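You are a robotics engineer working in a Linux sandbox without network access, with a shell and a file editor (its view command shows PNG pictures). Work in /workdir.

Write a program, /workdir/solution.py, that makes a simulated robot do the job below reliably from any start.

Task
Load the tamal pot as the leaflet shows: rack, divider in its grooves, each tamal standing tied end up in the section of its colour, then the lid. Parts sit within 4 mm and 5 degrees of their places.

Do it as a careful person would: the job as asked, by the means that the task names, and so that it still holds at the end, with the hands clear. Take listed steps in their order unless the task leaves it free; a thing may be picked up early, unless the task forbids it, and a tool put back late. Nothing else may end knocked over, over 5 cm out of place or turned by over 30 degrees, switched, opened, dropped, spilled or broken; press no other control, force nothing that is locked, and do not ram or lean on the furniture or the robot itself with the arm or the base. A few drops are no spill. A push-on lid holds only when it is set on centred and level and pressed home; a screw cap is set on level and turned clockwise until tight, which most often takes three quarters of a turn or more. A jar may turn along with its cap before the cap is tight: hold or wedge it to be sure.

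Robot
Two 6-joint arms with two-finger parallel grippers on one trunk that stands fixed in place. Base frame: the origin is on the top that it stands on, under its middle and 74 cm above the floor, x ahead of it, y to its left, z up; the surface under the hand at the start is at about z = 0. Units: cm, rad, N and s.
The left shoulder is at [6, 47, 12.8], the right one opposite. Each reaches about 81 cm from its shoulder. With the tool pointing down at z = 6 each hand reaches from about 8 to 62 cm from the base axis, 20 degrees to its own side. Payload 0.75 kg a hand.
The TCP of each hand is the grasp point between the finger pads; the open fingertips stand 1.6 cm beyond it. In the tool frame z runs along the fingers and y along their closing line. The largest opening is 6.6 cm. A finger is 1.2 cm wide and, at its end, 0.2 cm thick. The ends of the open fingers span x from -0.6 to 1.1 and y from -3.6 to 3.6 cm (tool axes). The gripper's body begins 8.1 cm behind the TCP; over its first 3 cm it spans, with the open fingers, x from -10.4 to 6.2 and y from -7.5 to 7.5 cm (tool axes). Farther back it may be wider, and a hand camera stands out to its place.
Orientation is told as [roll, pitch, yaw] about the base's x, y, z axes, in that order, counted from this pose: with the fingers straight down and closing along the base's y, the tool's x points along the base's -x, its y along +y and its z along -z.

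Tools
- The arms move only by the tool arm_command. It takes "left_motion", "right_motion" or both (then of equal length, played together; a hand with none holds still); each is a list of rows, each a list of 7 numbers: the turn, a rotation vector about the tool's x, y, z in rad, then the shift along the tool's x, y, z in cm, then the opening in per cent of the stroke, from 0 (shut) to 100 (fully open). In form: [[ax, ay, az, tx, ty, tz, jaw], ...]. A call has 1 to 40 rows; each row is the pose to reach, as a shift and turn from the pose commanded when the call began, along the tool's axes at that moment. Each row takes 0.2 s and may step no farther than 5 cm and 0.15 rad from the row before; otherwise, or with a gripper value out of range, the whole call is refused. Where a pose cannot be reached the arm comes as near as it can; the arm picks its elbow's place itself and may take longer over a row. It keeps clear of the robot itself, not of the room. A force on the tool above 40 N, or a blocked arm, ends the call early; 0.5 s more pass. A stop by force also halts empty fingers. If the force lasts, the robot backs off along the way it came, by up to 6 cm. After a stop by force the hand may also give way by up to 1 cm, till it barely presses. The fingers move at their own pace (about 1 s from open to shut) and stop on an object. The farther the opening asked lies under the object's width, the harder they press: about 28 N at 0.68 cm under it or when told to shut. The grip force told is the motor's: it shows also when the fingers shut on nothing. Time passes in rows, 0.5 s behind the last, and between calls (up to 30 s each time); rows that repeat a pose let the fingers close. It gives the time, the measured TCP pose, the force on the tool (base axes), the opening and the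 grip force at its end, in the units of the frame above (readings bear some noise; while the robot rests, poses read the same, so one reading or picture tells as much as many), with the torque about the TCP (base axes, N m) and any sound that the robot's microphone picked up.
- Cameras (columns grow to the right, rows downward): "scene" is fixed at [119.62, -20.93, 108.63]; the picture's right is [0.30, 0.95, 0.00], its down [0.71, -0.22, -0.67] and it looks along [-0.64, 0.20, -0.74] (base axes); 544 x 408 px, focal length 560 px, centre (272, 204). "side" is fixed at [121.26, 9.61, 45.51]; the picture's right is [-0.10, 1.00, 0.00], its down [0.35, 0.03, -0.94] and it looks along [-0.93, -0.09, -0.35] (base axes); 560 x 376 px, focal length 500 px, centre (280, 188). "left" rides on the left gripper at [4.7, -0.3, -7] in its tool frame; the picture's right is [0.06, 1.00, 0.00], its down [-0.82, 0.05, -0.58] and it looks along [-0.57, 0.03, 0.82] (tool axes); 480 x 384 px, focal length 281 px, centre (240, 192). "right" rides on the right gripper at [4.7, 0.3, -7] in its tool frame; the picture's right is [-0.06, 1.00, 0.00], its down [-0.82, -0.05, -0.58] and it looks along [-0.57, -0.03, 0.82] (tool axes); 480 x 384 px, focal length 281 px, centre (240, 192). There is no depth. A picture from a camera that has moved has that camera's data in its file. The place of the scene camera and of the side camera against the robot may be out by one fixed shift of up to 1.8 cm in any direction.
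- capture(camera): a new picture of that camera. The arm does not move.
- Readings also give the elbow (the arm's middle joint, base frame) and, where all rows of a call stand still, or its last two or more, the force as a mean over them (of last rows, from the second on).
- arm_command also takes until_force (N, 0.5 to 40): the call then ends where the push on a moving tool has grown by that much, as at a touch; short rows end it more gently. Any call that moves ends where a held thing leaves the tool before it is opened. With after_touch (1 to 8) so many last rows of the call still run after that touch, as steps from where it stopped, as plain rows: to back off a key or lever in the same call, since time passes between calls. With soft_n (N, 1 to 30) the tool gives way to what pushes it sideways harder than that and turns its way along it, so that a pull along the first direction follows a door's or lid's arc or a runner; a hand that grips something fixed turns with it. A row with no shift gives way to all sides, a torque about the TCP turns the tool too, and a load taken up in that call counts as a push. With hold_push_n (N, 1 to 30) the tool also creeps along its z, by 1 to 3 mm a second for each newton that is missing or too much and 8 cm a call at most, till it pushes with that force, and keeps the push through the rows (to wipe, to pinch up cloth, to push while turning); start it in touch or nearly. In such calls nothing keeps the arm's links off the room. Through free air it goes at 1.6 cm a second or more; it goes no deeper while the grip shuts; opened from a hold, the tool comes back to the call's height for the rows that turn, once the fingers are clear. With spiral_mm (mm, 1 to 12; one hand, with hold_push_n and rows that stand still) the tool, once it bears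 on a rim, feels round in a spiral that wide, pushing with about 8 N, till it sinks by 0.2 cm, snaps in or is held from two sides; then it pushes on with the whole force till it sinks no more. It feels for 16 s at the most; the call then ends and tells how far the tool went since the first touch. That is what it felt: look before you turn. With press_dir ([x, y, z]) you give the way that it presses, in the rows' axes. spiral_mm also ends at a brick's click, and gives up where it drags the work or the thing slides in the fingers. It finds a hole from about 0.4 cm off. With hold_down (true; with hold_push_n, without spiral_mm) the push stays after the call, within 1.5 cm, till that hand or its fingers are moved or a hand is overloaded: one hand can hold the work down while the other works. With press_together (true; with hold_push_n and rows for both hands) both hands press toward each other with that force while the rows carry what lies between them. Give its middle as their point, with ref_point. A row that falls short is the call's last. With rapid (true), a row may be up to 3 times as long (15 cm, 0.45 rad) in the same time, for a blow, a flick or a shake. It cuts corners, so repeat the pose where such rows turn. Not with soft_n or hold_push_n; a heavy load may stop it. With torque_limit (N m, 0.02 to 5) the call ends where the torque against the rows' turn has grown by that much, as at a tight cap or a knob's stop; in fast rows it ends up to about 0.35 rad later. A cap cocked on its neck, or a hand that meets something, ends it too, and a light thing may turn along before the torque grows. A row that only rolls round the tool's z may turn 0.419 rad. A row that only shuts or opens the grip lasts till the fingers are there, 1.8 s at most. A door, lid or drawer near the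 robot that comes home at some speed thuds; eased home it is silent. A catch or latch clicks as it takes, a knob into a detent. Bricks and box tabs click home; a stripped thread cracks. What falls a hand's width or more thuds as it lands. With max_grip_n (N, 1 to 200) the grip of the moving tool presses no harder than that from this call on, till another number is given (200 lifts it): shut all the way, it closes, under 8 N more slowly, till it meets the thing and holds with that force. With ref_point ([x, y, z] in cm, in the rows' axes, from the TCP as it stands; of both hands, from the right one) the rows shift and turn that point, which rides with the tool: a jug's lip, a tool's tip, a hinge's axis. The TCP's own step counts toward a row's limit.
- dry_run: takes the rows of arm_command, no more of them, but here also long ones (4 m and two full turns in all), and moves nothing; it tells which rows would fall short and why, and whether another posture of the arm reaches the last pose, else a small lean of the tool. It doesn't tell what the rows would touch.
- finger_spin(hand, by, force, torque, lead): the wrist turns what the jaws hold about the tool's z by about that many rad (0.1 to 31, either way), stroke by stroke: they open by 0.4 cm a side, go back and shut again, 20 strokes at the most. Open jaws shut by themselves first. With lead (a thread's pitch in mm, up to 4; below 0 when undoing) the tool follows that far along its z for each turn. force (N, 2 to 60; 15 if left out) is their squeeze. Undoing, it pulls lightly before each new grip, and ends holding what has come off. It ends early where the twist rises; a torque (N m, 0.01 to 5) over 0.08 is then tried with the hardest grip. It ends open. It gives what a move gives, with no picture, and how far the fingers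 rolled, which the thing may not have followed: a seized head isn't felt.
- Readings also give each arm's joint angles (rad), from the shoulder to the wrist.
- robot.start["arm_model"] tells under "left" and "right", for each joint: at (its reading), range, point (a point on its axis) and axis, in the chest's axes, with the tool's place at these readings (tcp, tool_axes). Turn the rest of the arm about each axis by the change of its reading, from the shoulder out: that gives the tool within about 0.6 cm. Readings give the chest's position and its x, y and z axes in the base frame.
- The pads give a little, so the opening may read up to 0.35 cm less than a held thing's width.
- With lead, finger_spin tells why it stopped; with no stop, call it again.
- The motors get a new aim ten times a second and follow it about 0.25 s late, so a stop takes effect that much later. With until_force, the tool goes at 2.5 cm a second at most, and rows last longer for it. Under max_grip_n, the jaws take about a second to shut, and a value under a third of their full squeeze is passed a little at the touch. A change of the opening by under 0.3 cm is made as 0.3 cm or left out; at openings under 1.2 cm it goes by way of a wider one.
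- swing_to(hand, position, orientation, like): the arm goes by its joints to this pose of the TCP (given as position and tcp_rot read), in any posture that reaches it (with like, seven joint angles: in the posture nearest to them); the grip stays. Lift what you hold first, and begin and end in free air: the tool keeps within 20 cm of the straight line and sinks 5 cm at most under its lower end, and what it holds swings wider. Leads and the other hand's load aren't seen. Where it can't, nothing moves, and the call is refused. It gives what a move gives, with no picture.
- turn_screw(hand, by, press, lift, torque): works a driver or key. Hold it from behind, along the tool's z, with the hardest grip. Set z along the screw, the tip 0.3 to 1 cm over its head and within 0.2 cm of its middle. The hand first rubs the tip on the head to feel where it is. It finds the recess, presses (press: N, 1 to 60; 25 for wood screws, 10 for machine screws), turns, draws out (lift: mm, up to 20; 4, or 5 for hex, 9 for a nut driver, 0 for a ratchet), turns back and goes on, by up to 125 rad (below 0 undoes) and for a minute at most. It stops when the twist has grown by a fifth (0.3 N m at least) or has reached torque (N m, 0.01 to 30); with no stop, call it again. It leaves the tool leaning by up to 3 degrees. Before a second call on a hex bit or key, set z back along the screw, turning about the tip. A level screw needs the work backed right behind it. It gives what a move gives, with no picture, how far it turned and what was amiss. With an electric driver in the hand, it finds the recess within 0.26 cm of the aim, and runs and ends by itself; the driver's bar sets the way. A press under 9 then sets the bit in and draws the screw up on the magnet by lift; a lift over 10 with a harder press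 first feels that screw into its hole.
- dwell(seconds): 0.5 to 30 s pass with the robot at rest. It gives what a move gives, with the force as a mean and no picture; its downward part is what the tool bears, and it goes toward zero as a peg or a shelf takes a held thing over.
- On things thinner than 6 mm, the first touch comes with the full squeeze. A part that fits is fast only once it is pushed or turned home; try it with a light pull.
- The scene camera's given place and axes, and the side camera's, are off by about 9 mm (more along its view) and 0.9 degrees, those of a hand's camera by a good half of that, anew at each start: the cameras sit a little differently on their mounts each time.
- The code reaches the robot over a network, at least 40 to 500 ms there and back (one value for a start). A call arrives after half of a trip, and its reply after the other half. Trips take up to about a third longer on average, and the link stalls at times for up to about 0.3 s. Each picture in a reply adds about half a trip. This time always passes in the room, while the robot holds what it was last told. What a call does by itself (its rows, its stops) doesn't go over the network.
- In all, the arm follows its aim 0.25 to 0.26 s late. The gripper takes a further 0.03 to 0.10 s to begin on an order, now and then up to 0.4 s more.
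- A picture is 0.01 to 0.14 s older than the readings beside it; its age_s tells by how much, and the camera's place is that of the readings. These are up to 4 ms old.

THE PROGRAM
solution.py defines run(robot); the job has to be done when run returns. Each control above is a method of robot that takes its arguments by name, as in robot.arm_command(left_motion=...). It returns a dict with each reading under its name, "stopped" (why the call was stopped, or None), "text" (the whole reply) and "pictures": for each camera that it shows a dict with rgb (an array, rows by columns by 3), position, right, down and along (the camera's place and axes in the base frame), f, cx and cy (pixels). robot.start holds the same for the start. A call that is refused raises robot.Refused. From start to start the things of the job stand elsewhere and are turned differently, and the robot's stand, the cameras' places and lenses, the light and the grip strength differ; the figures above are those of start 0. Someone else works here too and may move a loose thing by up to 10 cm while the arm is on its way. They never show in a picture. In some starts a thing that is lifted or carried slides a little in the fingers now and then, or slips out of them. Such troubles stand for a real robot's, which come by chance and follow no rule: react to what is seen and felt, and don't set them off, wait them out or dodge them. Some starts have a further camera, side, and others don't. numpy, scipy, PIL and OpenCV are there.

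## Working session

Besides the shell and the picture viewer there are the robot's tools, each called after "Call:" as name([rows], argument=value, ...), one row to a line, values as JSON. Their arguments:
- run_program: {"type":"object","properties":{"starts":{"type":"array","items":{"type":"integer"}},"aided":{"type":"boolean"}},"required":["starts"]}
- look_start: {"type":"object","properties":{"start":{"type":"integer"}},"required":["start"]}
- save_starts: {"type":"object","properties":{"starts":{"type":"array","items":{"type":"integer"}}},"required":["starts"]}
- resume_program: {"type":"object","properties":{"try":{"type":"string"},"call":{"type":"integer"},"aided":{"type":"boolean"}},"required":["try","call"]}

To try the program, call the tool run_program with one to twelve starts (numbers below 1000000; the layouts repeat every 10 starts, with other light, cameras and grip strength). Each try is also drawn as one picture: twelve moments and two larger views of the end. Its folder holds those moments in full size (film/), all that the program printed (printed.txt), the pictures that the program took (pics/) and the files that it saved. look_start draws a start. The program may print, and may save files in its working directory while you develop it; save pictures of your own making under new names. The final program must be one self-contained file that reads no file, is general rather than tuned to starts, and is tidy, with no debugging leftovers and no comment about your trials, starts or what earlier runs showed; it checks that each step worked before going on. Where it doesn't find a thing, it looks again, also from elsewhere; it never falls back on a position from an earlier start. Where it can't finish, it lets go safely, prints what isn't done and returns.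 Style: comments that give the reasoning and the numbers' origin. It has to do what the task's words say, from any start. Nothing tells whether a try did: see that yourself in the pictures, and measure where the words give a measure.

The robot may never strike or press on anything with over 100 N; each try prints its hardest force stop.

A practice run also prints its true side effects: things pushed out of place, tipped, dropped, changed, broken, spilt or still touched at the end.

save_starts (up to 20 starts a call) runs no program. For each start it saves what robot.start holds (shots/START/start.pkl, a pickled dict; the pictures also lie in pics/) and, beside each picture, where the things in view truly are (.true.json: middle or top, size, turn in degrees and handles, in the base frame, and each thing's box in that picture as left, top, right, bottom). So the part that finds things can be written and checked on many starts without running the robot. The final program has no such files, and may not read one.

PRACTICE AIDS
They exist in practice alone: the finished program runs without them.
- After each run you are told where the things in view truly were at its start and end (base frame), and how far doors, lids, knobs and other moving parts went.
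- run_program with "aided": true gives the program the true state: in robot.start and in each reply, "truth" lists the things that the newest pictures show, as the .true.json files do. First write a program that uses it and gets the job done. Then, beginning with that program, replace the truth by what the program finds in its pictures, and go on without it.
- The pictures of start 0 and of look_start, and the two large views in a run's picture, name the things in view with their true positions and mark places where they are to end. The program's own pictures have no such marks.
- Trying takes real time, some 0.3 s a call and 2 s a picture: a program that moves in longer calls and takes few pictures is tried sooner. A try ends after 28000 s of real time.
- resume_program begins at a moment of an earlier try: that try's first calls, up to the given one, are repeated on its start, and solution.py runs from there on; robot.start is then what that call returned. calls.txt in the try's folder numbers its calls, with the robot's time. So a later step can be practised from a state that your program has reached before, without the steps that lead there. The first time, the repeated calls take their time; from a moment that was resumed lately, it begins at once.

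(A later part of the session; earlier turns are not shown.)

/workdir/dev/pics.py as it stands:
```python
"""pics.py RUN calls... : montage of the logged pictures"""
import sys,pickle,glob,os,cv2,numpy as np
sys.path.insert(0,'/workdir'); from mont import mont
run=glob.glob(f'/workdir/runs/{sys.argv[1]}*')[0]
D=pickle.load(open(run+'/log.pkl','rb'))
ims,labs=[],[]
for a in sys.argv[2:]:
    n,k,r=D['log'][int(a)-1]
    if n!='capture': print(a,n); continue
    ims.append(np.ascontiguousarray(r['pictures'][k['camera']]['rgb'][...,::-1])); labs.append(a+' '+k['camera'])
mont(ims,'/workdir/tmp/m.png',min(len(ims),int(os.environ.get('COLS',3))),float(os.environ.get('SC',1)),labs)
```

```bash
cd /workdir && cat src/p6_plan.py && grep -nE "." runs/051_start0/notes.txt | cut -c1-900 | head -40
```

```text
# ---------------------------------------------------------------- where the arms may go

Surroundings = collections.namedtuple("Surroundings", "cylinders balls ground")
# How a part is carried: by which arm, with the tool at which pose in its frame, and to which pose.
Plan = collections.namedtuple("Plan", "risk arm hold end", defaults=(None, None, None))


class Planner:
    """Chooses grips, viewpoints and ways by how much room they leave."""
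    TRUNK = ((0, 0, 9, 6.0), (-1, 0, 35, 3.5), (-5, 0, 99, 3.5))    # upright cylinders, like a thing's BULK

    def __init__(self, things, arms):
        self.things, self.arms, self.fixtures = things, arms, list(self.TRUNK)

    def surroundings(self, arm, ignore=None, other_arm=True):
        """The cylinders (x, y, top, radius) and balls (x, y, z, radius) that an arm must avoid, and the ground."""
        carried = [each.load for each in self.arms]
        cylinders = [self.fixtures] + [thing.cylinders(thing.pose) for thing in self.things if thing not in (ignore, *carried)]
        other = self.arms[arm is self.arms[0]]
        # A tamal may have rolled off the board.
        ground = min(BOARD, ignore.middle(ignore.pose)[2] - 1.45) if ignore else BOARD
        return Surroundings(np.vstack(cylinders), other.balls(other.hand.q, other.hand.gap)[:None if other_arm else 0], ground)

    @staticmethod
    def room(arm, q, gap, surroundings, load=None):
        """The free distance round each ball of the arm and each slice of its load."""
        cylinders, others, ground = surroundings
        balls = arm.balls(q, gap)
        parts = np.c_[balls, np.zeros(len(balls))]
        if load:
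            # A level slice is a disc; as the load tips, it turns into a ball.
            bulk = np.vstack([load.BULK, np.array(load.BULK) * [1, 1, 0, 1]])
            pose = arm.chain.forward(q + arm.hand.errors(q))[0] @ load.frame.local
            ball = bulk[:, 3] * np.sin(np.radians(pose.tilt))
            parts = np.vstack([parts, np.c_[pose(bulk[:, :3]), ball, bulk[:, 3] - ball]])
        beside = norm(parts[:, None, :2] - cylinders[:, :2]) - cylinders[:, 3] - parts[:, 4:]
        above = parts[:, 2:3] - cylinders[:, 2]
        free = np.minimum(np.maximum(beside, above), 0) + np.hypot(np.maximum(beside, 0), np.maximum(above, 0))
        # The other arm's true place is less sure than a thing's, and the robot itself wants a berth there.
        between = norm(parts[:, None, :3] - others[:, :3]) - others[:, 3] - parts[:, 4:] - 2.0
        # Nor does it let the hand come much within 8 cm of the axis of its own shoulder.
        own = np.where(np.arange(len(parts)) < arm.HAND_BALLS, norm(parts[:, :2] - arm.chain.shoulder[:2]) - 7.5, np.inf)
        return np.c_[free, between, own, parts[:, 2] - ground].min(axis=1) - parts[:, 3]

    def risk(self, arm, pose, gap, surroundings):
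        """Grows near things, full stretch, a joint's end or a shunned posture; infinite if the pose can't be taken."""
        q = arm.reach(pose)
        if q is None or norm((pose.t - arm.chain.shoulder)[:2]) < 13:       # there the hand would meet its own arm
            return np.inf
        room = self.room(arm, q, gap, surroundings)
        ends = np.minimum(q - arm.chain.low, arm.chain.high - q)
        if room.min() < 0 or ends.min() < 0.02:
            return np.inf
        return (np.exp(-room).sum() + 8 * np.exp(-arm.slack(pose) / 1.5) + 3 * np.exp(-ends / 0.07).sum()
                + sum(20 * np.exp(-norm(q - shunned) / 0.4) for shunned in arm.shunned))

    @staticmethod
    def lift(arm, part, tool):
        """How far a part goes straight up from this pose of the tool: by its LIFT, if the arm's reach allows."""
        return next((rise for rise in np.arange(part.LIFT, 2.5, -1.5) if arm.slack(tool.shifted(rise * UP)) > 1.5), 2.5)

    def sidestep(self, arm, part):
        """The least level shift that takes a wide part out from under the pot's handle and off its neighbours."""
        own, others = part.cylinders(part.pose), self.surroundings(arm, part).cylinders
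        shifts = grid(*[np.arange(-5, 5.1, 0.5)] * 2, [0])
        room = np.array([np.min(norm(own[:, None, :2] + shift[:2] - others[:, :2]) - own[:, 3:] - others[:, 3])
                         for shift in shifts])
        shifts = shifts[np.argsort(norm(shifts) + 5 * np.maximum(1.5 - room, 0))]
        return next((shift for shift in shifts if arm.slack(arm.pose.shifted(shift + part.LIFT * UP)) > 0.5), 0 * UP)

    def fetches(self, arm, part, start, holds, limit, trim=0.0):
        """Those holds, with their risk, by which the arm can take up the part from that pose for less than the limit()."""
        around = self.surroundings(arm, part, other_arm=False)
        around.cylinders[:, 2:] -= trim
        for hold, risk in holds:
            pick, gap = start @ hold, part.opening(hold)
            if abs(pick.R[2, 1]) < 0.5 and pick.R[2, 2] < -0.3:     # closing about level, and from above
                hover, lift = part.hover(start, hold), self.lift(arm, part, pick)
                risk += part.LIFT - lift
                for pose in (pick, max(hover, pick.shifted(lift * UP), key=lambda pose: pose.t[2])):
                    if risk < limit():
                        risk += self.risk(arm, pose, gap, around)
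                # Nothing else may lie on the fingers' way down, or between them, such as a vane that the part leans on.
                passing = (hover, gap), (hover.toward(pick, 0.5), gap), (pick, gap - 1.6)
                if risk < limit() and all(self.risk(arm, *each, around) < np.inf for each in passing):
                    yield hold, risk + 100 * trim

    def stance(self, part, start, pot, seats=None):
        """The best way to carry a part between that pose and one of its seats, which are in the pot's frame."""
        best, vessel = Plan(np.inf), pot.pose
        yaw = (vessel.inverse() @ start).yaw
        for arm in self.arms:
            around = self.surroundings(arm, part, other_arm=False)
            for hold, fetching in self.fetches(arm, part, start, part.holds(), lambda: best.risk):
                for seat in seats or part.seats(yaw, hold):
                    risk = fetching + abs(wrap(seat.yaw - yaw)) / 15 * isinstance(part, (Rack, Lid))
                    for rise in (part.STAGES[0].height - part.REST, 0):
                        if risk < best.risk:
                            risk += self.risk(arm, (vessel @ seat @ hold).shifted(rise * UP), part.OPENING, around)
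                    if risk < best.risk:
                        best = Plan(risk, arm, hold, seat)
        return best

    def spots(self, around):
        """The roomiest spots of the board, each with its room. It has no hollows, so all between two things is on it."""
        places = [(thing.first or thing.pose).t[:2] for thing in self.things if isinstance(thing, (Pot, Part))]
        points = np.vstack([np.linspace(a, b, 9) for a, b in itertools.combinations(places, 2)])
        room = np.min(norm(points[:, None] - around.cylinders[:, :2]) - around.cylinders[:, 3], axis=1)
        chosen = []
        for k in np.argsort(-room):
            if all(norm(points[k] - points[other]) > 5 for other in chosen):
                chosen.append(k)
        return points[chosen[:10]], room[chosen[:10]]

    def footing(self, arm, tamal, holds, pot, best=Plan(np.inf)):
        """The best way to stand a tamal on the board by one of the holds.

        Failing that, it is left there tipped by one or two quarter turns, to be taken anew by a better hold.
        """
        @functools.cache
        def onward(x, y, yaw):
            return self.stance(tamal, Pose(turn_z(yaw), (x, y, BOARD)), pot).risk

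        @functools.cache
        def retake(x, y, toward_foot):
            """A hand that leans toward a lying tamal's foot stays above the board as it stands it up."""
            poses = [Pose(tool_axes(toward_foot, lean), (x, y, BOARD + 2.3)) for lean in (15, 45)]
            alone = around._replace(balls=around.balls[:0])
            return min(50, *(self.risk(each, pose, arm.STROKE, alone) for each in self.arms for pose in poses))

        around = self.surroundings(arm, tamal, other_arm=bool(arm.load))._replace(ground=BOARD)
        spots, rooms = self.spots(around)
        for tip, (hold, fetching), (spot, room) in itertools.product((0, 1, -1, 2), holds, zip(spots, rooms)):
            lying, middle = tip % 2, tamal.HEIGHT / 2
            room -= 4 + 3 * lying
            attitude = Pose(turn(tip * np.pi / 2 * hold.R[:, 1]), (1.5 if lying else middle) * UP) @ Pose(t=-middle * UP)
            for yaw in range(0, 360, 30) if room > 0 and (attitude @ hold).R[2, 2] < 0.1 else ():
                end = Pose(turn_z(yaw), (*spot, BOARD)) @ attitude
                # In the spots' middle it can't roll off the board if it topples.
                risk = fetching + 25 * abs(tip) + 3 * np.exp(-room) + norm(spot - np.mean(spots, axis=0)) / 3
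                for rise in (0, self.lift(arm, tamal, end @ hold)):
                    if risk < best.risk:
                        risk += self.risk(arm, (end @ hold).shifted(rise * UP), tamal.opening(hold), around)
                if risk < best.risk and tip != 2:
                    risk += (retake(*spot, 15 * round(bearing(-end.R[:, 2]) / 15)) if lying else onward(*spot, yaw % 180)) / 2
                if risk < best.risk:
                    best = Plan(risk, arm, hold, end)
        return best

    def rescue(self, tamal, pot):
        """The best way to take up a tamal in any attitude and give it a footing."""
        best = Plan(np.inf)
        # The fingers and the things round it are drawn some 5 mm too large, which is given up where nothing else will do.
        for trim in (0.0, 0.3, 0.6):
            for arm in self.arms:
                holds = self.fetches(arm, tamal, tamal.pose, tamal.rescue_holds(), lambda: best.risk, trim)
                best = self.footing(arm, tamal, sorted(holds, key=lambda hold: hold[1])[:60], pot, best)
            if best.arm:
                break
        return best

    def safest(self, arm, choices, keep_off=None):
        """Of (cost, pose) choices for an empty hand, the pose of least cost and risk.

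        It keeps off the given balls instead of the other arm's present ones.
        """
        cylinders, others, ground = self.surroundings(arm)
        # There is no need for close quarters here, and the arm may not be calibrated yet.
        around = cylinders + [0, 0, 1.5, 1.5], (others if keep_off is None else keep_off) + [0, 0, 0, 1.5], ground
        best = (np.inf, None)
        for cost, pose in sorted(choices, key=lambda choice: choice[0]):
            if cost < best[0]:
                best = min(best, (cost + self.risk(arm, pose, arm.STROKE, around), pose), key=lambda choice: choice[0])
        if best[1] is None:
            raise Failed(f"the {arm.side} hand finds no free place")
        return best[1]

    def viewpoint(self, arm, target, distance, lean=0, aside=0, keep_off=None):
        """A pose from which the hand's camera sees the target just above the fingertips.

        The hand leans about that much, and heads that far aside of straight away from its shoulder.
        """
        choices, mount = [], arm.hand.mount
        for turned, leaning, farther in itertools.product(range(-75, 76, 15), range(-30, 51, 10), (0, 4, 8, -4)):
            R = tool_axes(bearing(target - arm.chain.shoulder) + turned, leaning)
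            pose = Pose(R, target - R @ (mount.t + (distance + farther) * mount.R @ unit(np.array([0, -0.15, 1]))))
            choices.append((abs(turned - aside) / 45 + abs(leaning - lean) / 25 + abs(farther) / 8, pose))
        return self.safest(arm, choices, keep_off)

    def parking(self, arm, place):
        """A raised pose near the hand's present one, but well away from a place."""
        choices, shoulder = [], arm.chain.shoulder * [1, 1, 0]
        for turned, radius, height in itertools.product(range(-60, 61, 15), (25, 32, 40), (28, 34, 40)):
            way = bearing(arm.pose.t - shoulder) + turned
            pose = Pose(tool_axes(way, 20), shoulder + radius * heading(way) + height * UP)
            choices.append((norm(pose.t - arm.pose.t) / 20 + max(0, 30 - norm((pose.t - place)[:2])) / 2, pose))
        return self.safest(arm, choices)

    def way(self, arm, goal, speed):
        """Motor angles for the shortest way to a pose that leaves 2 cm, or else the roomiest one."""
        start, around, gap = arm.pose, self.surroundings(arm), max(arm.hand.gap, arm.opening)
        best = (-np.inf, None)
        for rise, pull, bend in [(None, 0, 0)] + list(itertools.product((0, 4, 9, 15), (0, 7, 14, -7), (0, 1))):
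            stops = [goal]
            if rise is not None:
                # Up, across and down; a hand near full stretch has to draw in as it rises.
                top = max(start.t[2], goal.t[2]) + rise
                stops = [self.raised(arm, end, top, pull) for end in (start, goal)] + stops
            if any(stop is None for stop in stops) or (bend and arm.load and not isinstance(arm.load, Tamal)):
                continue
            here, legs = start, [arm.hand.q[None]]
            for i, stop in enumerate(stops):
                leg = arm.swing(legs[-1][-1], stop) if bend and i == 1 else arm.route(here, legs[-1][-1], stop, speed)
                if leg is None:
                    break
                here = stop
                legs.append(leg)
            else:
                angles = np.vstack(legs)
                room = np.array([self.room(arm, q, gap, around, arm.load) for q in angles])
                # No part needs more room on the way than it has at an end.
                spare = (room - np.minimum(2.0, np.minimum(room[0], room[-1]) - 0.3)).min()
                if spare >= 0:
                    return angles[1:]
                if room.min() > min(0.5, room[0].min()) - 0.2 and spare > best[0]:
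                    best = (spare, angles[1:])
        if best[1] is None:
            raise Failed(f"the {arm.side} arm finds no free way")
        return best[1]

    @staticmethod
    def raised(arm, pose, top, pull):
        """That pose at another height, drawn toward the shoulder by pull at least and as far as its reach demands."""
        inward = unit((arm.chain.shoulder - pose.t) * [1, 1, 0])
        for more in range(0, 21, 2):
            stop = pose.shifted((top - pose.t[2]) * UP + (pull + more) * inward)
            if arm.slack(stop) > min(1.5, arm.slack(pose)) - 0.01:
                return stop
        return None
2:0 |disc pot sc0.74 [29.58  0.17] pot sh0.90 su2.0  |disc rack sc0.76 [ 42.91 -14.81] rack sh0.95 su1.1  |disc divider sc0.70 [50.48  4.05] divider sh0.92 su0.4  |disc lid sc0.75 [ 62.8  -14.38] lid sh0.96 su0.8  |disc leaflet sc0.75 [ 24.84 -16.24] leaflet sh0.88 su1.7 
3:8 fingers sh0.88 su3.3  |see d2.60 sc0.75  pot sh0.86 su2.2  |see d0.36 sc0.76  pot sh0.96 su1.6  |see d0.26 sc0.76  pot sh0.96 su1.1 
4:14 fingers sh0.94 su1.6  |see d2.45 sc0.75  pot sh0.85 su2.3  |see d0.36 sc0.75  pot sh0.62 su2.2  |see d0.52 sc0.76  pot sh0.78 su1.7  |RETUNE
5:20 fingers sh0.90 su1.8  |see d2.42 sc0.75  pot sh0.83 su3.7  |see d0.35 sc0.72  pot sh0.65 su3.7  |see d0.47 sc0.77  pot sh0.78 su2.0  |RETUNE
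6:26 fingers sh0.94 su1.6  |see d2.43 sc0.75  pot sh0.89 su2.3  |see d0.40 sc0.75  pot sh0.77 su3.0  |see d0.49 sc0.74  pot sh0.80 su2.7 
7:29 |disc red tamal sc0.73 [12.22 10.27] red tamal sh0.87 su0.6 
8:31 |see d0.28 sc0.71  red tamal sh0.85 su1.4  |disc green tamal sc0.63 [12.98 18.9 ] green tamal sh0.61 su1.6  |disc green tamal sc0.55 [ 4.02 18.97] green tamal sh0.83 su0.6  |disc green tamal sc0.45 [22.78 20.01] green tamal sh0.75 su0.8  |disc red tamal sc0.63 [17.25 15.24] red tamal sh0.63 su0.8  |disc red tamal sc0.18 [ 8.64 14.91] |disc pink tamal sc0.69 [ 8.17 14.59] pink tamal sh0.84 su0.9  |disc pink tamal sc0.17 [ 8.53 -8.22] |disc pink tamal sc0.17 [ 8.53 -8.22]
9:33 |see d0.28 sc0.45  green tamal sh0.77 su1.5  |see d0.15 sc0.57  green tamal sh0.79 su1.5  |see d0.15 sc0.57  green tamal sh0.84 su0.7  |see d0.13 sc0.73  red tamal sh0.81 su1.5  |see d0.12 sc0.64  red tamal sh0.57 su1.4  |see d0.11 sc0.56  pink tamal sh0.89 su1.2  |disc red tamal sc0.73 [14.04 28.52] red tamal sh0.78 su1.9  |disc pink tamal sc0.65 [ 8.85 23.72] pink tamal sh0.86 su0.4  |disc pink tamal sc0.64 [17.97 24.2 ] pink tamal sh0.67 su1.4 
10:35 |see d0.22 sc0.56  green tamal sh0.83 su2.1  |see d0.12 sc0.57  green tamal sh0.83 su0.8  |see d0.13 sc0.40  green tamal sh0.67 su0.4  |see d0.12 sc0.73  red tamal sh0.81 su1.6  |see d0.11 sc0.69  red tamal sh0.66 su1.2  |see d0.09 sc0.60  red tamal sh0.68 su2.1  |see d0.10 sc0.72  pink tamal sh0.85 su0.9  |see d0.09 sc0.47  pink tamal sh0.51 su1.5  |see d0.10 sc0.52  pink tamal sh0.31 su1.1 REJ |disc pink tamal sc0.58 [17.98 24.3 ] pink tamal sh0.73 su0.5 
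11:37 |see d0.26 sc0.58  green tamal sh0.85 su0.5  |see d0.12 sc0.65  green tamal sh0.86 su1.8  |see d0.12 sc0.58  green tamal sh0.83 su3.6  |see d0.10 sc0.73  red tamal sh0.87 su0.7  |see d0.09 sc0.71  red tamal sh0.81 su1.1  |see d0.08 sc0.66  red tamal sh0.75 su1.0  |see d0.08 sc0.65  pink tamal sh0.88 su0.5  |see d0.08 sc0.62  pink tamal sh0.80 su1.8  |see d0.08 sc0.54  pink tamal sh0.62 su0.7  |yaw 134.17949038544114
12:38 |glance pot 0.75 |glance rack 0.74 |glance divider 0.72 |glance lid 0.75 |glance leaflet 0.75
13:40 |see d0.34 sc0.76  rack sh0.96 su2.2  
14:== rack risk 0.3 right yaw 74 lean 25 seat 150 [ 42.5  -17.91   1.2 ]
15:42 |see d0.46 sc0.75  pot sh0.70 su2.2 
16:44 |see d0.26 sc0.61  rack sh0.90 su1.3 
17:48 |see d0.11 sc0.66  rack sh0.92 su1.0 
18:51 |gap 0.71
19:53 |gap 0.71 |load sc0.57 ang0 [ 0.04 -0.    0.09] rack sh0.93 su1.1 
20:56 |see d0.07 sc0.61  pot sh0.82 su1.1  |see d0.30 sc0.00 pot NO |gap 0.71 |load sc0.65 ang0 [-0.04  0.   -0.09] rack sh0.75 su1.9  rack sh0.91 su2.7  |at [ 0.14 -0.07 12.79] tilt [-0.32 -0.93] yaw 150.1 [-0.2, 0.6, -1.9]
21:57 |to [0.  0.  6.5]
22:60 |see d0.06 sc0.73  pot sh0.77 su1.6  |see d0.16 sc0.62  pot sh0.94 su1.6  |gap 0.71 |load sc0.67 ang0 [-0.04  0.   -0.09] rack sh0.83 su3.2  rack sh0.89 su4.8  |at [ 0.06 -0.16  6.79] tilt [-0.09  0.65] yaw 149.9 [0.6, 2.7, -1.3] |to [0.  0.  1.4]
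23:61 
24:!! STOP stopped in row 8 (right hand): the held thing left the tool
25:62 
26:TROUBLE 
27:!! Beginning anew: the right arm was stopped in row 8 (right hand): the held thing left the tool.
28:64 |glance pot 0.70 |glance divider 0.72 |glance lid 0.75 |glance leaflet 0.76
29:67 |disc rack sc0.37 [26.33 11.18] |see d0.33 sc0.75  pot sh0.96 su0.9  |see d0.29 sc0.34  red tamal sh0.00 su0.0 REJ |see d0.29 sc0.11 red tamal NO
30:69 |disc rack sc0.38 [24.87 11.41] |see d0.17 sc0.74  pot sh0.96 su0.5  |see d0.29 sc0.00 red tamal NO |see d0.29 sc0.68  red tamal sh0.83 su1.6 
31:71 |disc rack sc0.35 [26.29 11.32] |see d0.17 sc0.75  pot sh0.97 su0.5  |see d0.28 sc0.32  red tamal sh0.00 su0.0 REJ |see d0.10 sc0.14 red tamal NO
32:73 |disc rack sc0.43 [40.44 -0.27] rack sh0.52 su0.6  
33:== rack risk 6.0 left yaw -11 lean 25 seat 150 [39.95 -0.22  1.2 ]
34:75 |see d0.46 sc0.77  pot sh0.94 su0.6 
35:77 |see d0.46 sc0.14 rack NO
36:79 |see d0.46 sc0.24 rack NO 
37:TROUBLE 
38:!! Beginning anew: the rack is no longer where it was.
39:80 |glance pot 0.64 |glance rack 0.25 |disc rack sc0.24 [39.46  3.  ] |glance divider 0.66 |glance lid 0.75 |glance leaflet 0.73
40:83 |see d0.41 sc0.22 rack NO |disc rack sc0.43 [32.52 10.4 ] rack sh0.38 su0.9 REJ |disc rack sc0.40 [54.97  9.31] |see d0.27 sc0.55  pot sh0.91 su1.4  |see d0.29 sc0.00 green tamal NO |see d0.11 sc0.00 red tamal NO
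41:85 |see d0.56 sc0.15 rack NO |disc rack sc0.39 [45.83 16.76] |see d0.22 sc0.59  pot sh0.87 su0.8  |see d0.28 sc0.12 green tamal NO |see d0.11 sc0.00 red tamal NO
```

```bash
cd /workdir && ls runs | tr '\n' ' ' | head -c 3000; echo; ls runs/*/notes.txt | wc -l; grep -nE "." runs/051_start0/notes.txt | cut -c1-420 | sed -n '41,90p'
```

```text
002_start9 003_start9 004_start4 005_start4 006_start5 007_start5 008_start5 009_start5 010_start5 011_start5 012_start5 013_start5 014_start5 015_start5 016_start5 017_start0 017_start2 017_start5 018_start0 018_start2 018_start5 019_start5 020_start2 020_start5 021_start0 021_start5 022_start2 022_start5 024_start2 024_start5 025_start3 025_start6 026_start20 026_start21 026_start22 026_start23 026_start24 026_start25 026_start26 026_start28 026_start3 026_start7 026_start8 026_start9 027_start2 027_start3 027_start5 027_start6 027_start7 027_start8 028_start2 028_start3 028_start4 028_start6 028_start7 028_start9 029_start3 029_start30 029_start31 029_start32 029_start35 029_start36 029_start38 030_start40 030_start41 030_start42 030_start43 030_start44 030_start45 031_start20 031_start21 031_start22 031_start24 031_start25 031_start26 032_start2 032_start4 032_start5 032_start7 032_start8 032_start9 033_start10 033_start11 033_start12 033_start16 033_start3 033_start7 034_start11 034_start12 034_start14 034_start15 034_start18 034_start19 037_start116 037_start121 037_start130 037_start14 037_start15 037_start19 038_start102 038_start116 038_start133 038_start137 038_start2 038_start3 039_start46 039_start47 039_start48 039_start49 039_start50 039_start51 040_start52 040_start53 040_start54 040_start55 040_start56 040_start57 041_start140 041_start141 041_start144 041_start145 041_start56 041_start57 042_start145 043_start145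 044_start145 045_start2 045_start3 045_start4 045_start5 045_start7 045_start8 046_start0 046_start14 046_start2 046_start5 046_start6 046_start9 047_start58 047_start59 047_start60 047_start62 047_start63 047_start64 047_start65 048_start66 048_start67 048_start68 048_start69 048_start70 048_start71 048_start72 048_start73 049_start74 049_start75 049_start76 049_start77 049_start78 049_start79 049_start80 049_start81 050_start14 051_start0 051_start14 051_start2 051_start5 051_start6 051_start9 
25
42:87 |see d0.56 sc0.22 rack NO |disc rack sc0.41 [32.72 10.37] rack sh0.41 su1.0 REJ |disc rack sc0.38 [54.1   8.58] |see d0.21 sc0.55  pot sh0.92 su1.1  |see d0.29 sc0.00 green tamal NO |see d0.11 sc0.00 red tamal NO
43:89 |see d0.56 sc0.30  rack sh0.32 su3.5 REJ |disc rack sc0.40 [34.57  8.97] |see d0.20 sc0.63  pot sh0.95 su0.6  |see d0.28 sc0.00 green tamal NO |see d0.10 sc0.00 red tamal NO |hunt rack sc0.44 [33.54  6.22  0.32] axis [ 0.02 -0.23  0.97]
44:91 |see d0.57 sc0.18 rack NO |disc rack sc0.25 [51.73 -8.29] |see d0.27 sc0.06 pot NO |see d0.41 sc0.00 red tamal NO |see d0.35 sc0.00 red tamal NO
45:93 |see d0.60 sc0.16 rack NO |disc rack sc0.23 [ 34.11 -25.57] |see d0.34 sc0.62  pot sh0.93 su1.1  |see d0.31 sc0.00 red tamal NO |see d0.15 sc0.00 red tamal NO
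46:95 |see d0.58 sc0.16 rack NO |disc rack sc0.24 [52.13 -8.2 ] |see d0.26 sc0.12 pot NO |see d0.42 sc0.00 red tamal NO |see d0.35 sc0.00 red tamal NO
47:97 |see d0.59 sc0.16 rack NO |disc rack sc0.20 [ 50.3  -21.92] |see d0.31 sc0.15 pot NO |see d0.44 sc0.00 red tamal NO |see d0.40 sc0.00 red tamal NO |hunt rack sc0.35 [33.35 -2.69  0.35] axis [ 0.09 -0.23  0.97]
48:99 |see d0.63 sc0.26 rack NO |disc rack sc0.37 [26.14 10.98] |see d0.34 sc0.75  pot sh0.97 su0.7  |see d0.29 sc0.34  red tamal sh0.00 su0.0 REJ |see d0.10 sc0.09 red tamal NO
49:101 |see d0.55 sc0.29 rack NO |disc rack sc0.33 [35.1   8.89] |see d0.17 sc0.75  pot sh0.95 su0.3  |see d0.28 sc0.00 red tamal NO |see d0.10 sc0.67  red tamal sh0.85 su0.5 
50:103 |see d0.55 sc0.27 rack NO |disc rack sc0.37 [26.25 11.11] |see d0.16 sc0.75  pot sh0.97 su0.3  |see d0.28 sc0.34  red tamal sh0.00 su0.0 REJ |see d0.09 sc0.09 red tamal NO
51:105 |see d0.60 sc0.40  rack sh0.50 su3.0  |disc rack sc0.43 [39.85 -4.6 ] rack sh0.44 su1.1 REJ |disc rack sc0.42 [36.97  7.36] rack sh0.47 su1.1  
52:== rack risk 3.2 left yaw -118 lean 35 seat -150 [37.46  7.53  1.2 ]
53:107 |see d0.37 sc0.78  pot sh0.95 su0.9 
54:109 |see d0.37 sc0.11 rack NO
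55:111 |see d0.38 sc0.14 rack NO 
56:TROUBLE 
57:!! Beginning anew: the rack is no longer where it was.
58:112 |glance pot 0.75 |glance rack 0.22 |disc rack sc0.37 [24.88 11.05] |glance divider 0.69 |glance lid 0.75 |glance leaflet 0.75
59:114 |see d0.40 sc0.17 rack NO |disc rack sc0.25 [47.86 21.53] |see d0.38 sc0.60  pot sh0.85 su3.2  |see d0.30 sc0.00 green tamal NO |see d0.15 sc0.00 red tamal NO
60:116 |see d0.32 sc0.15 rack NO |disc rack sc0.42 [55.46 13.96] rack sh0.43 su1.6 REJ |disc rack sc0.31 [52.1   9.48] |see d0.24 sc0.44  pot sh0.87 su0.9  |see d0.30 sc0.00 green tamal NO |see d0.14 sc0.00 red tamal NO
61:118 |see d0.56 sc0.18 rack NO |disc rack sc0.27 [48.44 19.82] |see d0.25 sc0.59  pot sh0.87 su1.8  |see d0.30 sc0.00 green tamal NO |see d0.13 sc0.00 red tamal NO
62:120 |see d0.56 sc0.19 rack NO |disc rack sc0.27 [52.3   9.29] |see d0.25 sc0.66  pot sh0.67 su1.8  |see d0.29 sc0.30  green tamal sh0.00 su0.0 REJ |see d0.13 sc0.14 red tamal NO |hunt rack sc0.42 [28.5  -0.16  1.07] axis [0.53 0.39 0.76]
63:122 |see d0.57 sc0.10 rack NO |disc rack sc0.26 [51.44 -8.26] |see d0.25 sc0.03 pot NO |see d0.39 sc0.00 red tamal NO |see d0.32 sc0.00 red tamal NO
64:124 |see d0.60 sc0.28 rack NO |disc rack sc0.23 [ 33.78 -26.09] |see d0.32 sc0.63  pot sh0.92 su1.2  |see d0.30 sc0.00 red tamal NO |see d0.15 sc0.00 red tamal NO
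65:126 |see d0.59 sc0.08 rack NO |disc rack sc0.22 [54.07 -5.8 ] |see d0.26 sc0.12 pot NO |see d0.41 sc0.00 red tamal NO |see d0.34 sc0.00 red tamal NO
66:128 |see d0.60 sc0.09 rack NO |disc rack sc0.23 [ 32.08 -33.43] |see d0.31 sc0.14 pot NO |see d0.43 sc0.00 red tamal NO |see d0.40 sc0.00 red tamal NO |hunt rack sc0.24 [50.91  4.26 -0.55] axis [-0.59 -0.13  0.8 ]
67:131 |see d0.63 sc0.32  rack sh0.27 su4.0 REJ |disc rack sc0.37 [25.98 11.14] |see d0.33 sc0.75  pot sh0.97 su0.4  |see d0.28 sc0.33  red tamal sh0.00 su0.0 REJ |see d0.09 sc0.11 red tamal NO
68:133 |see d0.55 sc0.27 rack NO |disc rack sc0.35 [26.12 11.31] |see d0.17 sc0.74  pot sh0.96 su0.3  |see d0.28 sc0.00 red tamal NO |see d0.09 sc0.65  red tamal sh0.80 su0.3 
69:135 |see d0.55 sc0.31  rack sh0.23 su4.8 REJ |disc rack sc0.35 [25.66 11.47] |see d0.16 sc0.75  pot sh0.97 su0.3  |see d0.28 sc0.34  red tamal sh0.00 su0.0 REJ |see d0.08 sc0.08 red tamal NO
70:137 |see d0.59 sc0.39  rack sh0.45 su4.2  |disc rack sc0.43 [41.85  0.65] rack sh0.39 su0.4 REJ |disc rack sc0.40 [36.68  8.12] rack sh0.38 su0.3 REJ |disc rack sc0.39 [39.63 -4.  ] 
71:== rack risk 3.6 left yaw -119 lean 45 seat -150 [38.42  6.29  1.15]
72:139 |see d0.37 sc0.77  pot sh0.96 su1.2 
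73:141 |see d0.58 sc0.19 rack NO
74:143 |see d0.58 sc0.23 rack NO 
75:TROUBLE 
76:!! Beginning anew: the rack is no longer where it was.
77:144 |glance pot 0.75 |glance rack 0.27 |disc rack sc0.33 [29.12 15.6 ] |glance divider 0.71 |glance lid 0.75 |glance leaflet 0.75
78:146 |see d0.59 sc0.17 rack NO |disc rack sc0.28 [50.65 17.96] |see d0.33 sc0.57  pot sh0.85 su1.7  |see d0.30 sc0.00 green tamal NO |see d0.14 sc0.00 red tamal NO
79:148 |see d0.56 sc0.16 rack NO |disc rack sc0.40 [56.17 13.39] rack sh0.36 su1.8 REJ |disc rack sc0.35 [54.16 10.67] |see d0.23 sc0.51  pot sh0.91 su1.0  |see d0.29 sc0.00 green tamal NO |see d0.11 sc0.00 red tamal NO
80:150 |see d0.56 sc0.19 rack NO |disc rack sc0.28 [50.11 18.65] |see d0.24 sc0.56  pot sh0.82 su1.2  |see d0.29 sc0.00 green tamal NO |see d0.12 sc0.00 red tamal NO
81:152 |see d0.56 sc0.21 rack NO |disc rack sc0.26 [50.97 10.08] |see d0.25 sc0.64  pot sh0.85 su1.7  |see d0.29 sc0.03 green tamal NO |see d0.13 sc0.00 red tamal NO |hunt rack sc0.39 [28.21  0.72  2.26] axis [0.46 0.18 0.87]
82:154 |see d0.56 sc0.15 rack NO |disc rack sc0.26 [51.57 -7.58] |see d0.25 sc0.03 pot NO |see d0.39 sc0.00 red tamal NO |see d0.31 sc0.00 red tamal NO
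83:156 |see d0.60 sc0.23 rack NO |disc rack sc0.23 [ 33.77 -26.09] |see d0.32 sc0.63  pot sh0.92 su1.0  |see d0.30 sc0.00 red tamal NO |see d0.14 sc0.00 red tamal NO
84:158 |see d0.58 sc0.14 rack NO |disc rack sc0.22 [51.67 -7.57] |see d0.26 sc0.09 pot NO |see d0.41 sc0.00 red tamal NO |see d0.34 sc0.00 red tamal NO
85:160 |see d0.59 sc0.16 rack NO |disc rack sc0.23 [ 32.27 -33.13] |see d0.30 sc0.12 pot NO |see d0.43 sc0.00 red tamal NO |see d0.39 sc0.00 red tamal NO |hunt rack sc0.24 [45.63  3.35 -1.39] axis [ 0.05 -0.01  1.  ]
86:163 |see d0.62 sc0.30 rack NO |disc rack sc0.38 [25.92 11.49] |see d0.33 sc0.75  pot sh0.96 su0.5  |see d0.28 sc0.33  red tamal sh0.00 su0.0 REJ |see d0.09 sc0.16 red tamal NO
87:165 |see d0.54 sc0.26 rack NO |disc rack sc0.38 [24.64 11.64] |see d0.17 sc0.74  pot sh0.96 su0.3  |see d0.28 sc0.00 red tamal NO |see d0.08 sc0.63  red tamal sh0.80 su0.3 
88:167 |see d0.54 sc0.28 rack NO |disc rack sc0.37 [25.87 11.49] |see d0.16 sc0.75  pot sh0.97 su0.3  |see d0.28 sc0.28  red tamal sh0.00 su0.0 REJ |see d0.08 sc0.21 red tamal NO
89:169 |see d0.59 sc0.43  rack sh0.45 su2.0  |disc rack sc0.44 [39.97  0.63] rack sh0.58 su0.6  
90:== rack risk 3.8 left yaw -37 lean 25 seat -150 [40.13  0.57  1.2 ]
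91:171 |see d0.41 sc0.77  pot sh0.95 su0.5 
```

```bash
cd /workdir && grep -nE "^==|^!!|hunt|down|home" runs/051_start9/notes.txt | cut -c1-330 | sed -n '1,70p'
```

```text
11:== rack risk 0.3 right yaw 75 lean 25 seat 150 [ 43.12 -17.46   1.21]
19:!! Beginning anew: the rack isn't seen in the fingers.
25:51 |load sc0.64 ang0 [ 0.39 -0.    0.59] rack sh0.90 su6.6  |down [-0.03  0.2  -0.12] 0.16507830242023042
28:== rack risk 0.4 right yaw 78 lean 25 seat 150 [ 43.17 -17.5    1.21]
39:82 |see d0.23 sc0.67  rack sh0.87 su0.8  |see d0.15 sc0.59  rack sh0.86 su1.1  |home [0.09 0.01 0.33] tilt [0.15 0.24] yaw 150.3
42:== divider risk 3.0 left yaw -75 lean 30 seat 180 [50.79  1.61  1.19]
59:127 |see d0.23 sc0.62  divider sh0.76 su0.5  |see d0.15 sc0.62  divider sh0.80 su3.0  |home [ 0.18 -0.    3.05] tilt [0.22 0.5 ] yaw -179.8
61:== green tamal risk 5.3 left yaw -135 lean 30 seat 180 [22.39 20.39  1.2 ]
68:!! INJECT green tamal [26.6 -5.5 19.6]
71:!! Beginning anew: injected slip.
76:155 |see d0.27 sc0.72  pot sh0.90 su1.3  |see d0.28 sc0.48  red tamal sh0.60 su0.4  |see d0.10 sc0.67  red tamal sh0.68 su1.4  |hunt green tamal sc0.56 [27.48 -4.82  2.24] axis [-0.29 -0.08  0.95] 
77:== RESCUE green tamal risk 13.7 left lean 30 at 7.9 tool [ 0.02 -0.35 -0.94] end [45.97  5.2   1.2 ] 0.0 [ 0.43 -0.25 -0.87]
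81:!! Beginning anew: the green tamal is no longer where it was.
86:172 |see d0.27 sc0.72  pot sh0.92 su1.1  |see d0.09 sc0.50  red tamal sh0.71 su1.0  |see d0.08 sc0.68  red tamal sh0.75 su0.8  |hunt green tamal sc0.57 [27.3  -4.73  2.09] axis [-0.29 -0.08  0.95] 
87:== RESCUE green tamal risk 13.7 left lean 30 at 7.9 tool [ 0.02 -0.35 -0.94] end [45.97  5.2   1.2 ] 0.0 [ 0.43 -0.25 -0.87]
91:!! Beginning anew: the green tamal is no longer where it was.
96:189 |see d0.27 sc0.73  pot sh0.93 su0.9  |see d0.09 sc0.51  red tamal sh0.70 su1.0  |see d0.07 sc0.66  red tamal sh0.73 su0.5  |hunt green tamal sc0.57 [26.85 -3.86  0.12] axis [ 0.   -0.28  0.96]
101:198 |see d0.27 sc0.72  pot sh0.91 su0.9  |see d0.08 sc0.49  red tamal sh0.65 su0.6  |see d0.07 sc0.66  red tamal sh0.68 su0.5  |hunt green tamal sc0.56 [27.04 -4.55  2.02] axis [-0.25 -0.13  0.96] 
102:== RESCUE green tamal risk 14.5 left lean 30 at 7.9 tool [-0.01 -0.32 -0.95] end [45.96  5.2   1.2 ] 0.0 [ 0.43 -0.25 -0.87]
106:!! Beginning anew: the green tamal is no longer where it was.
111:215 |see d0.27 sc0.73  pot sh0.92 su0.9  |see d0.08 sc0.49  red tamal sh0.67 su0.7  |see d0.07 sc0.64  red tamal sh0.78 su0.4  |hunt green tamal sc0.58 [27.43 -4.87  1.99] axis [-0.29 -0.08  0.95] 
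112:== RESCUE green tamal risk 14.4 left lean 30 at 7.9 tool [ 0.02 -0.35 -0.94] end [45.96  5.2   1.2 ] 0.0 [ 0.43 -0.25 -0.87]
116:!! Beginning anew: the green tamal is no longer where it was.
121:232 |see d0.27 sc0.72  pot sh0.91 su1.0  |see d0.08 sc0.40  red tamal sh0.64 su0.9  |see d0.07 sc0.67  red tamal sh0.72 su0.3  |hunt green tamal sc0.58 [27.31 -4.91  2.28] axis [-0.29 -0.08  0.95] 
122:== RESCUE green tamal risk 14.0 left lean 30 at 7.9 tool [ 0.02 -0.35 -0.94] end [45.96  5.2   1.2 ] 0.0 [ 0.43 -0.25 -0.87]
126:!! Beginning anew: the green tamal is no longer where it was.
131:249 |see d0.26 sc0.72  pot sh0.90 su0.9  |see d0.08 sc0.42  red tamal sh0.73 su0.8  |see d0.07 sc0.68  red tamal sh0.72 su0.5  |hunt green tamal sc0.58 [27.31 -4.91  2.28] axis [-0.29 -0.08  0.95] 
132:== RESCUE green tamal risk 14.0 left lean 30 at 7.9 tool [ 0.02 -0.35 -0.94] end [45.96  5.2   1.2 ] 0.0 [ 0.43 -0.25 -0.87]
136:!! Beginning anew: the green tamal is no longer where it was.
141:266 |see d0.26 sc0.72  pot sh0.93 su0.8  |see d0.08 sc0.45  red tamal sh0.67 su0.3  |see d0.06 sc0.67  red tamal sh0.72 su0.3  |hunt green tamal sc0.58 [27.31 -4.91  2.28] axis [-0.29 -0.08  0.95] 
142:== RESCUE green tamal risk 14.0 left lean 30 at 7.9 tool [ 0.02 -0.35 -0.94] end [45.96  5.19  1.2 ] 0.0 [ 0.43 -0.25 -0.87]
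146:!! Beginning anew: the green tamal is no longer where it was.
151:283 |see d0.26 sc0.73  pot sh0.93 su0.8  |see d0.08 sc0.45  red tamal sh0.68 su0.2  |see d0.06 sc0.66  red tamal sh0.71 su0.3  |hunt green tamal sc0.58 [27.27 -4.83  2.18] axis [-0.29 -0.08  0.95] 
152:== RESCUE green tamal risk 14.1 left lean 30 at 7.9 tool [ 0.02 -0.35 -0.94] end [45.96  5.19  1.2 ] 0.0 [ 0.43 -0.25 -0.87]
156:!! Beginning anew: the green tamal is no longer where it was.
161:300 |see d0.26 sc0.73  pot sh0.92 su0.9  |see d0.08 sc0.42  red tamal sh0.71 su0.4  |see d0.06 sc0.68  red tamal sh0.68 su0.3  |hunt green tamal sc0.58 [27.12 -4.83  2.48] axis [-0.29 -0.08  0.95] 
162:== RESCUE green tamal risk 13.7 left lean 30 at 7.9 tool [ 0.02 -0.35 -0.94] end [45.96  5.19  1.2 ] 0.0 [ 0.43 -0.25 -0.87]
166:!! Beginning anew: the green tamal is no longer where it was.
171:317 |see d0.26 sc0.73  pot sh0.92 su0.7  |see d0.08 sc0.47  red tamal sh0.74 su0.7  |see d0.06 sc0.65  red tamal sh0.72 su0.5  |hunt green tamal sc0.58 [27.22 -4.81  2.22] axis [-0.29 -0.08  0.95] 
172:== RESCUE green tamal risk 14.0 left lean 30 at 7.9 tool [ 0.02 -0.35 -0.94] end [45.96  5.19  1.2 ] 0.0 [ 0.43 -0.25 -0.87]
176:!! Beginning anew: the green tamal is no longer where it was.
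181:334 |see d0.26 sc0.73  pot sh0.91 su0.8  |see d0.08 sc0.44  red tamal sh0.65 su0.3  |see d0.06 sc0.67  red tamal sh0.75 su0.3  |hunt green tamal sc0.59 [27.22 -4.81  2.07] axis [-0.29 -0.08  0.95] 
182:== RESCUE green tamal risk 14.2 left lean 30 at 7.9 tool [ 0.02 -0.35 -0.94] end [45.96  5.19  1.2 ] 0.0 [ 0.43 -0.25 -0.87]
186:!! Beginning anew: the green tamal is no longer where it was.
191:351 |see d0.26 sc0.72  pot sh0.93 su0.9  |see d0.08 sc0.43  red tamal sh0.67 su0.5  |see d0.06 sc0.67  red tamal sh0.72 su0.2  |hunt green tamal sc0.58 [27.07 -4.81  2.52] axis [-0.29 -0.08  0.95] 
192:== RESCUE green tamal risk 13.7 left lean 30 at 7.9 tool [ 0.02 -0.35 -0.94] end [45.96  5.19  1.2 ] 0.0 [ 0.43 -0.25 -0.87]
196:!! Beginning anew: the green tamal is no longer where it was.
198:!! Not in place: green tamal, green tamal, green tamal, red tamal, red tamal, red tamal, pink tamal, pink tamal, pink tamal, lid. 
199:!! calls 360 cpu 485
```

```bash
cd /workdir && export OPENBLAS_NUM_THREADS=1 && cat tmp/w1.py dev/state.py tmp/pics.py && python3 tmp/pics.py 051_start9 149 151 153 155
```

```text
import sys; sys.path.insert(0,'/workdir/dev'); import state, numpy as np
name,n=sys.argv[1],int(sys.argv[2])
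G,D=state.load(name); G['ECHO']=False
M=G['ROBOT']=state.Mock(D,n+1); job=G['Job'](M)
P=G['Planner']; way=P.way
def dbg(self,arm,goal,speed):
    try: return way(self,arm,goal,speed)
    except G['Failed']:
        if len(M.log)<n-1: raise
        print('FAIL at',len(M.log),'start',arm.pose.t,arm.pose.R[:,2],'goal',goal.t,goal.R[:,2],'slack',arm.slack(goal),'q',arm.hand.q,'reach',arm.reach(goal),file=sys.stderr)
        start,around,gap=arm.pose,self.surroundings(arm),max(arm.hand.gap,arm.opening)
        import itertools
        for rise,pull,bend in itertools.product((0,4,9,15),(0,7),(0,1)):
            top=max(start.t[2],goal.t[2])+rise
            stops=[self.raised(arm,e,top,pull) for e in (start,goal)]+[goal]
            if any(s is None for s in stops): print(rise,pull,bend,'no stop',file=sys.stderr); continue
            here,legs=start,[arm.hand.q[None]]
            for i,stop in enumerate(stops):
                leg=arm.swing(legs[-1][-1],stop) if bend and i==1 else arm.route(here,legs[-1][-1],stop,speed)
                if leg is None: print(rise,pull,bend,'leg',i,'none',stop.t,file=sys.stderr); break
                here=stop; legs.append(leg)
            else:
                room=np.array([self.room(arm,q,gap,around,arm.load) for q in np.vstack(legs)])
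                print(rise,pull,bend,'room0 %.2f min %.2f'%(room[0].min(),room.min()),np.unravel_index(room.argmin(),room.shape),room.shape,file=sys.stderr)
        raise state.End
P.way=dbg
import io,contextlib
with contextlib.redirect_stdout(io.StringIO()):
    try: job.begin(); job.work()
    except state.End: pass
"""state.get(RUN, n): replays a logged try up to call n with its own solution (or src) and gives (G, job, log)"""
import sys,pickle,glob,os,io,contextlib,numpy as np
class End(BaseException): pass
class Refused(Exception): pass
def side_of(k): return 'left' if 'left_motion' in k or k.get('hand')=='left' else 'right'
class Mock:
    Refused=Refused
    def __init__(s,D,upto,hook=None): s.D=D; s.start=D['start']; s.log=[]; s.upto=upto; s.last=D['start']; s.hook=hook; s.extra=0
    def __getattr__(s,name):
        def call(**kw):
            L=s.D['log']
            if s.hook: s.hook()
            if len(s.log)>=min(s.upto,len(L)): raise End
            if name=='capture':
                while len(s.log)<len(L) and L[len(s.log)][0]!='capture':
                    s.log.append(L[len(s.log)])
                    if not isinstance(s.log[-1][2],str): s.last=s.log[-1][2]
                if len(s.log)>=len(L): raise End
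            n,k,r=L[len(s.log)]
            if name!='capture' and n=='capture' and s.extra<12:
                s.extra+=1; return dict(s.last,stopped=None)
            s.extra=0
            if n!=name or k.get('camera')!=kw.get('camera'): print('DIVERGED at',len(s.log)+1,n,name,file=sys.stderr); raise End
            s.log.append((n,k,r))
            if isinstance(r,str): raise Refused(r)
            if name!='capture': s.last=r
            return r
        return call
def load(name,src=None):
    run=sorted(glob.glob(f'/workdir/runs/{name}*'))[0]
    D=pickle.load(open(run+'/log.pkl','rb')); src=src or run+'/solution.py'
    G={}; exec(compile(open(src).read().split('# ---- development wrapper')[0],src,'exec'),G)
    return G,D
def get(name,upto=10**6,src=None,quiet=True):
    G,D=load(name,src)
    G['ECHO']=not quiet; M=G['ROBOT']=Mock(D,upto); job=G['Job'](M)
    with contextlib.redirect_stdout(io.StringIO() if quiet else sys.stdout):
        try:
            if hasattr(job,"begin"): job.begin()
            job.work()
        except End: pass
        except G['Failed'] as e: print('failed',e,file=sys.stderr)
    return G,job,D
import sys,pickle,glob,numpy as np,cv2,os
sys.path.insert(0,'/workdir'); from mont import mont
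run=sorted(glob.glob(f'/workdir/runs/{sys.argv[1]}*'))[0]
D=pickle.load(open(run+'/log.pkl','rb')); ims=[];labs=[]
for n in map(int,sys.argv[2:]):
    name,k,r=D['log'][n-1]
    ims.append(np.ascontiguousarray(r['pictures'][k['camera']]['rgb'][...,::-1])); labs.append(str(n))
mont(ims,'/workdir/tmp/m.png',int(os.environ.get('COLS',3)),float(os.environ.get('SC',1.3)),labs)
```

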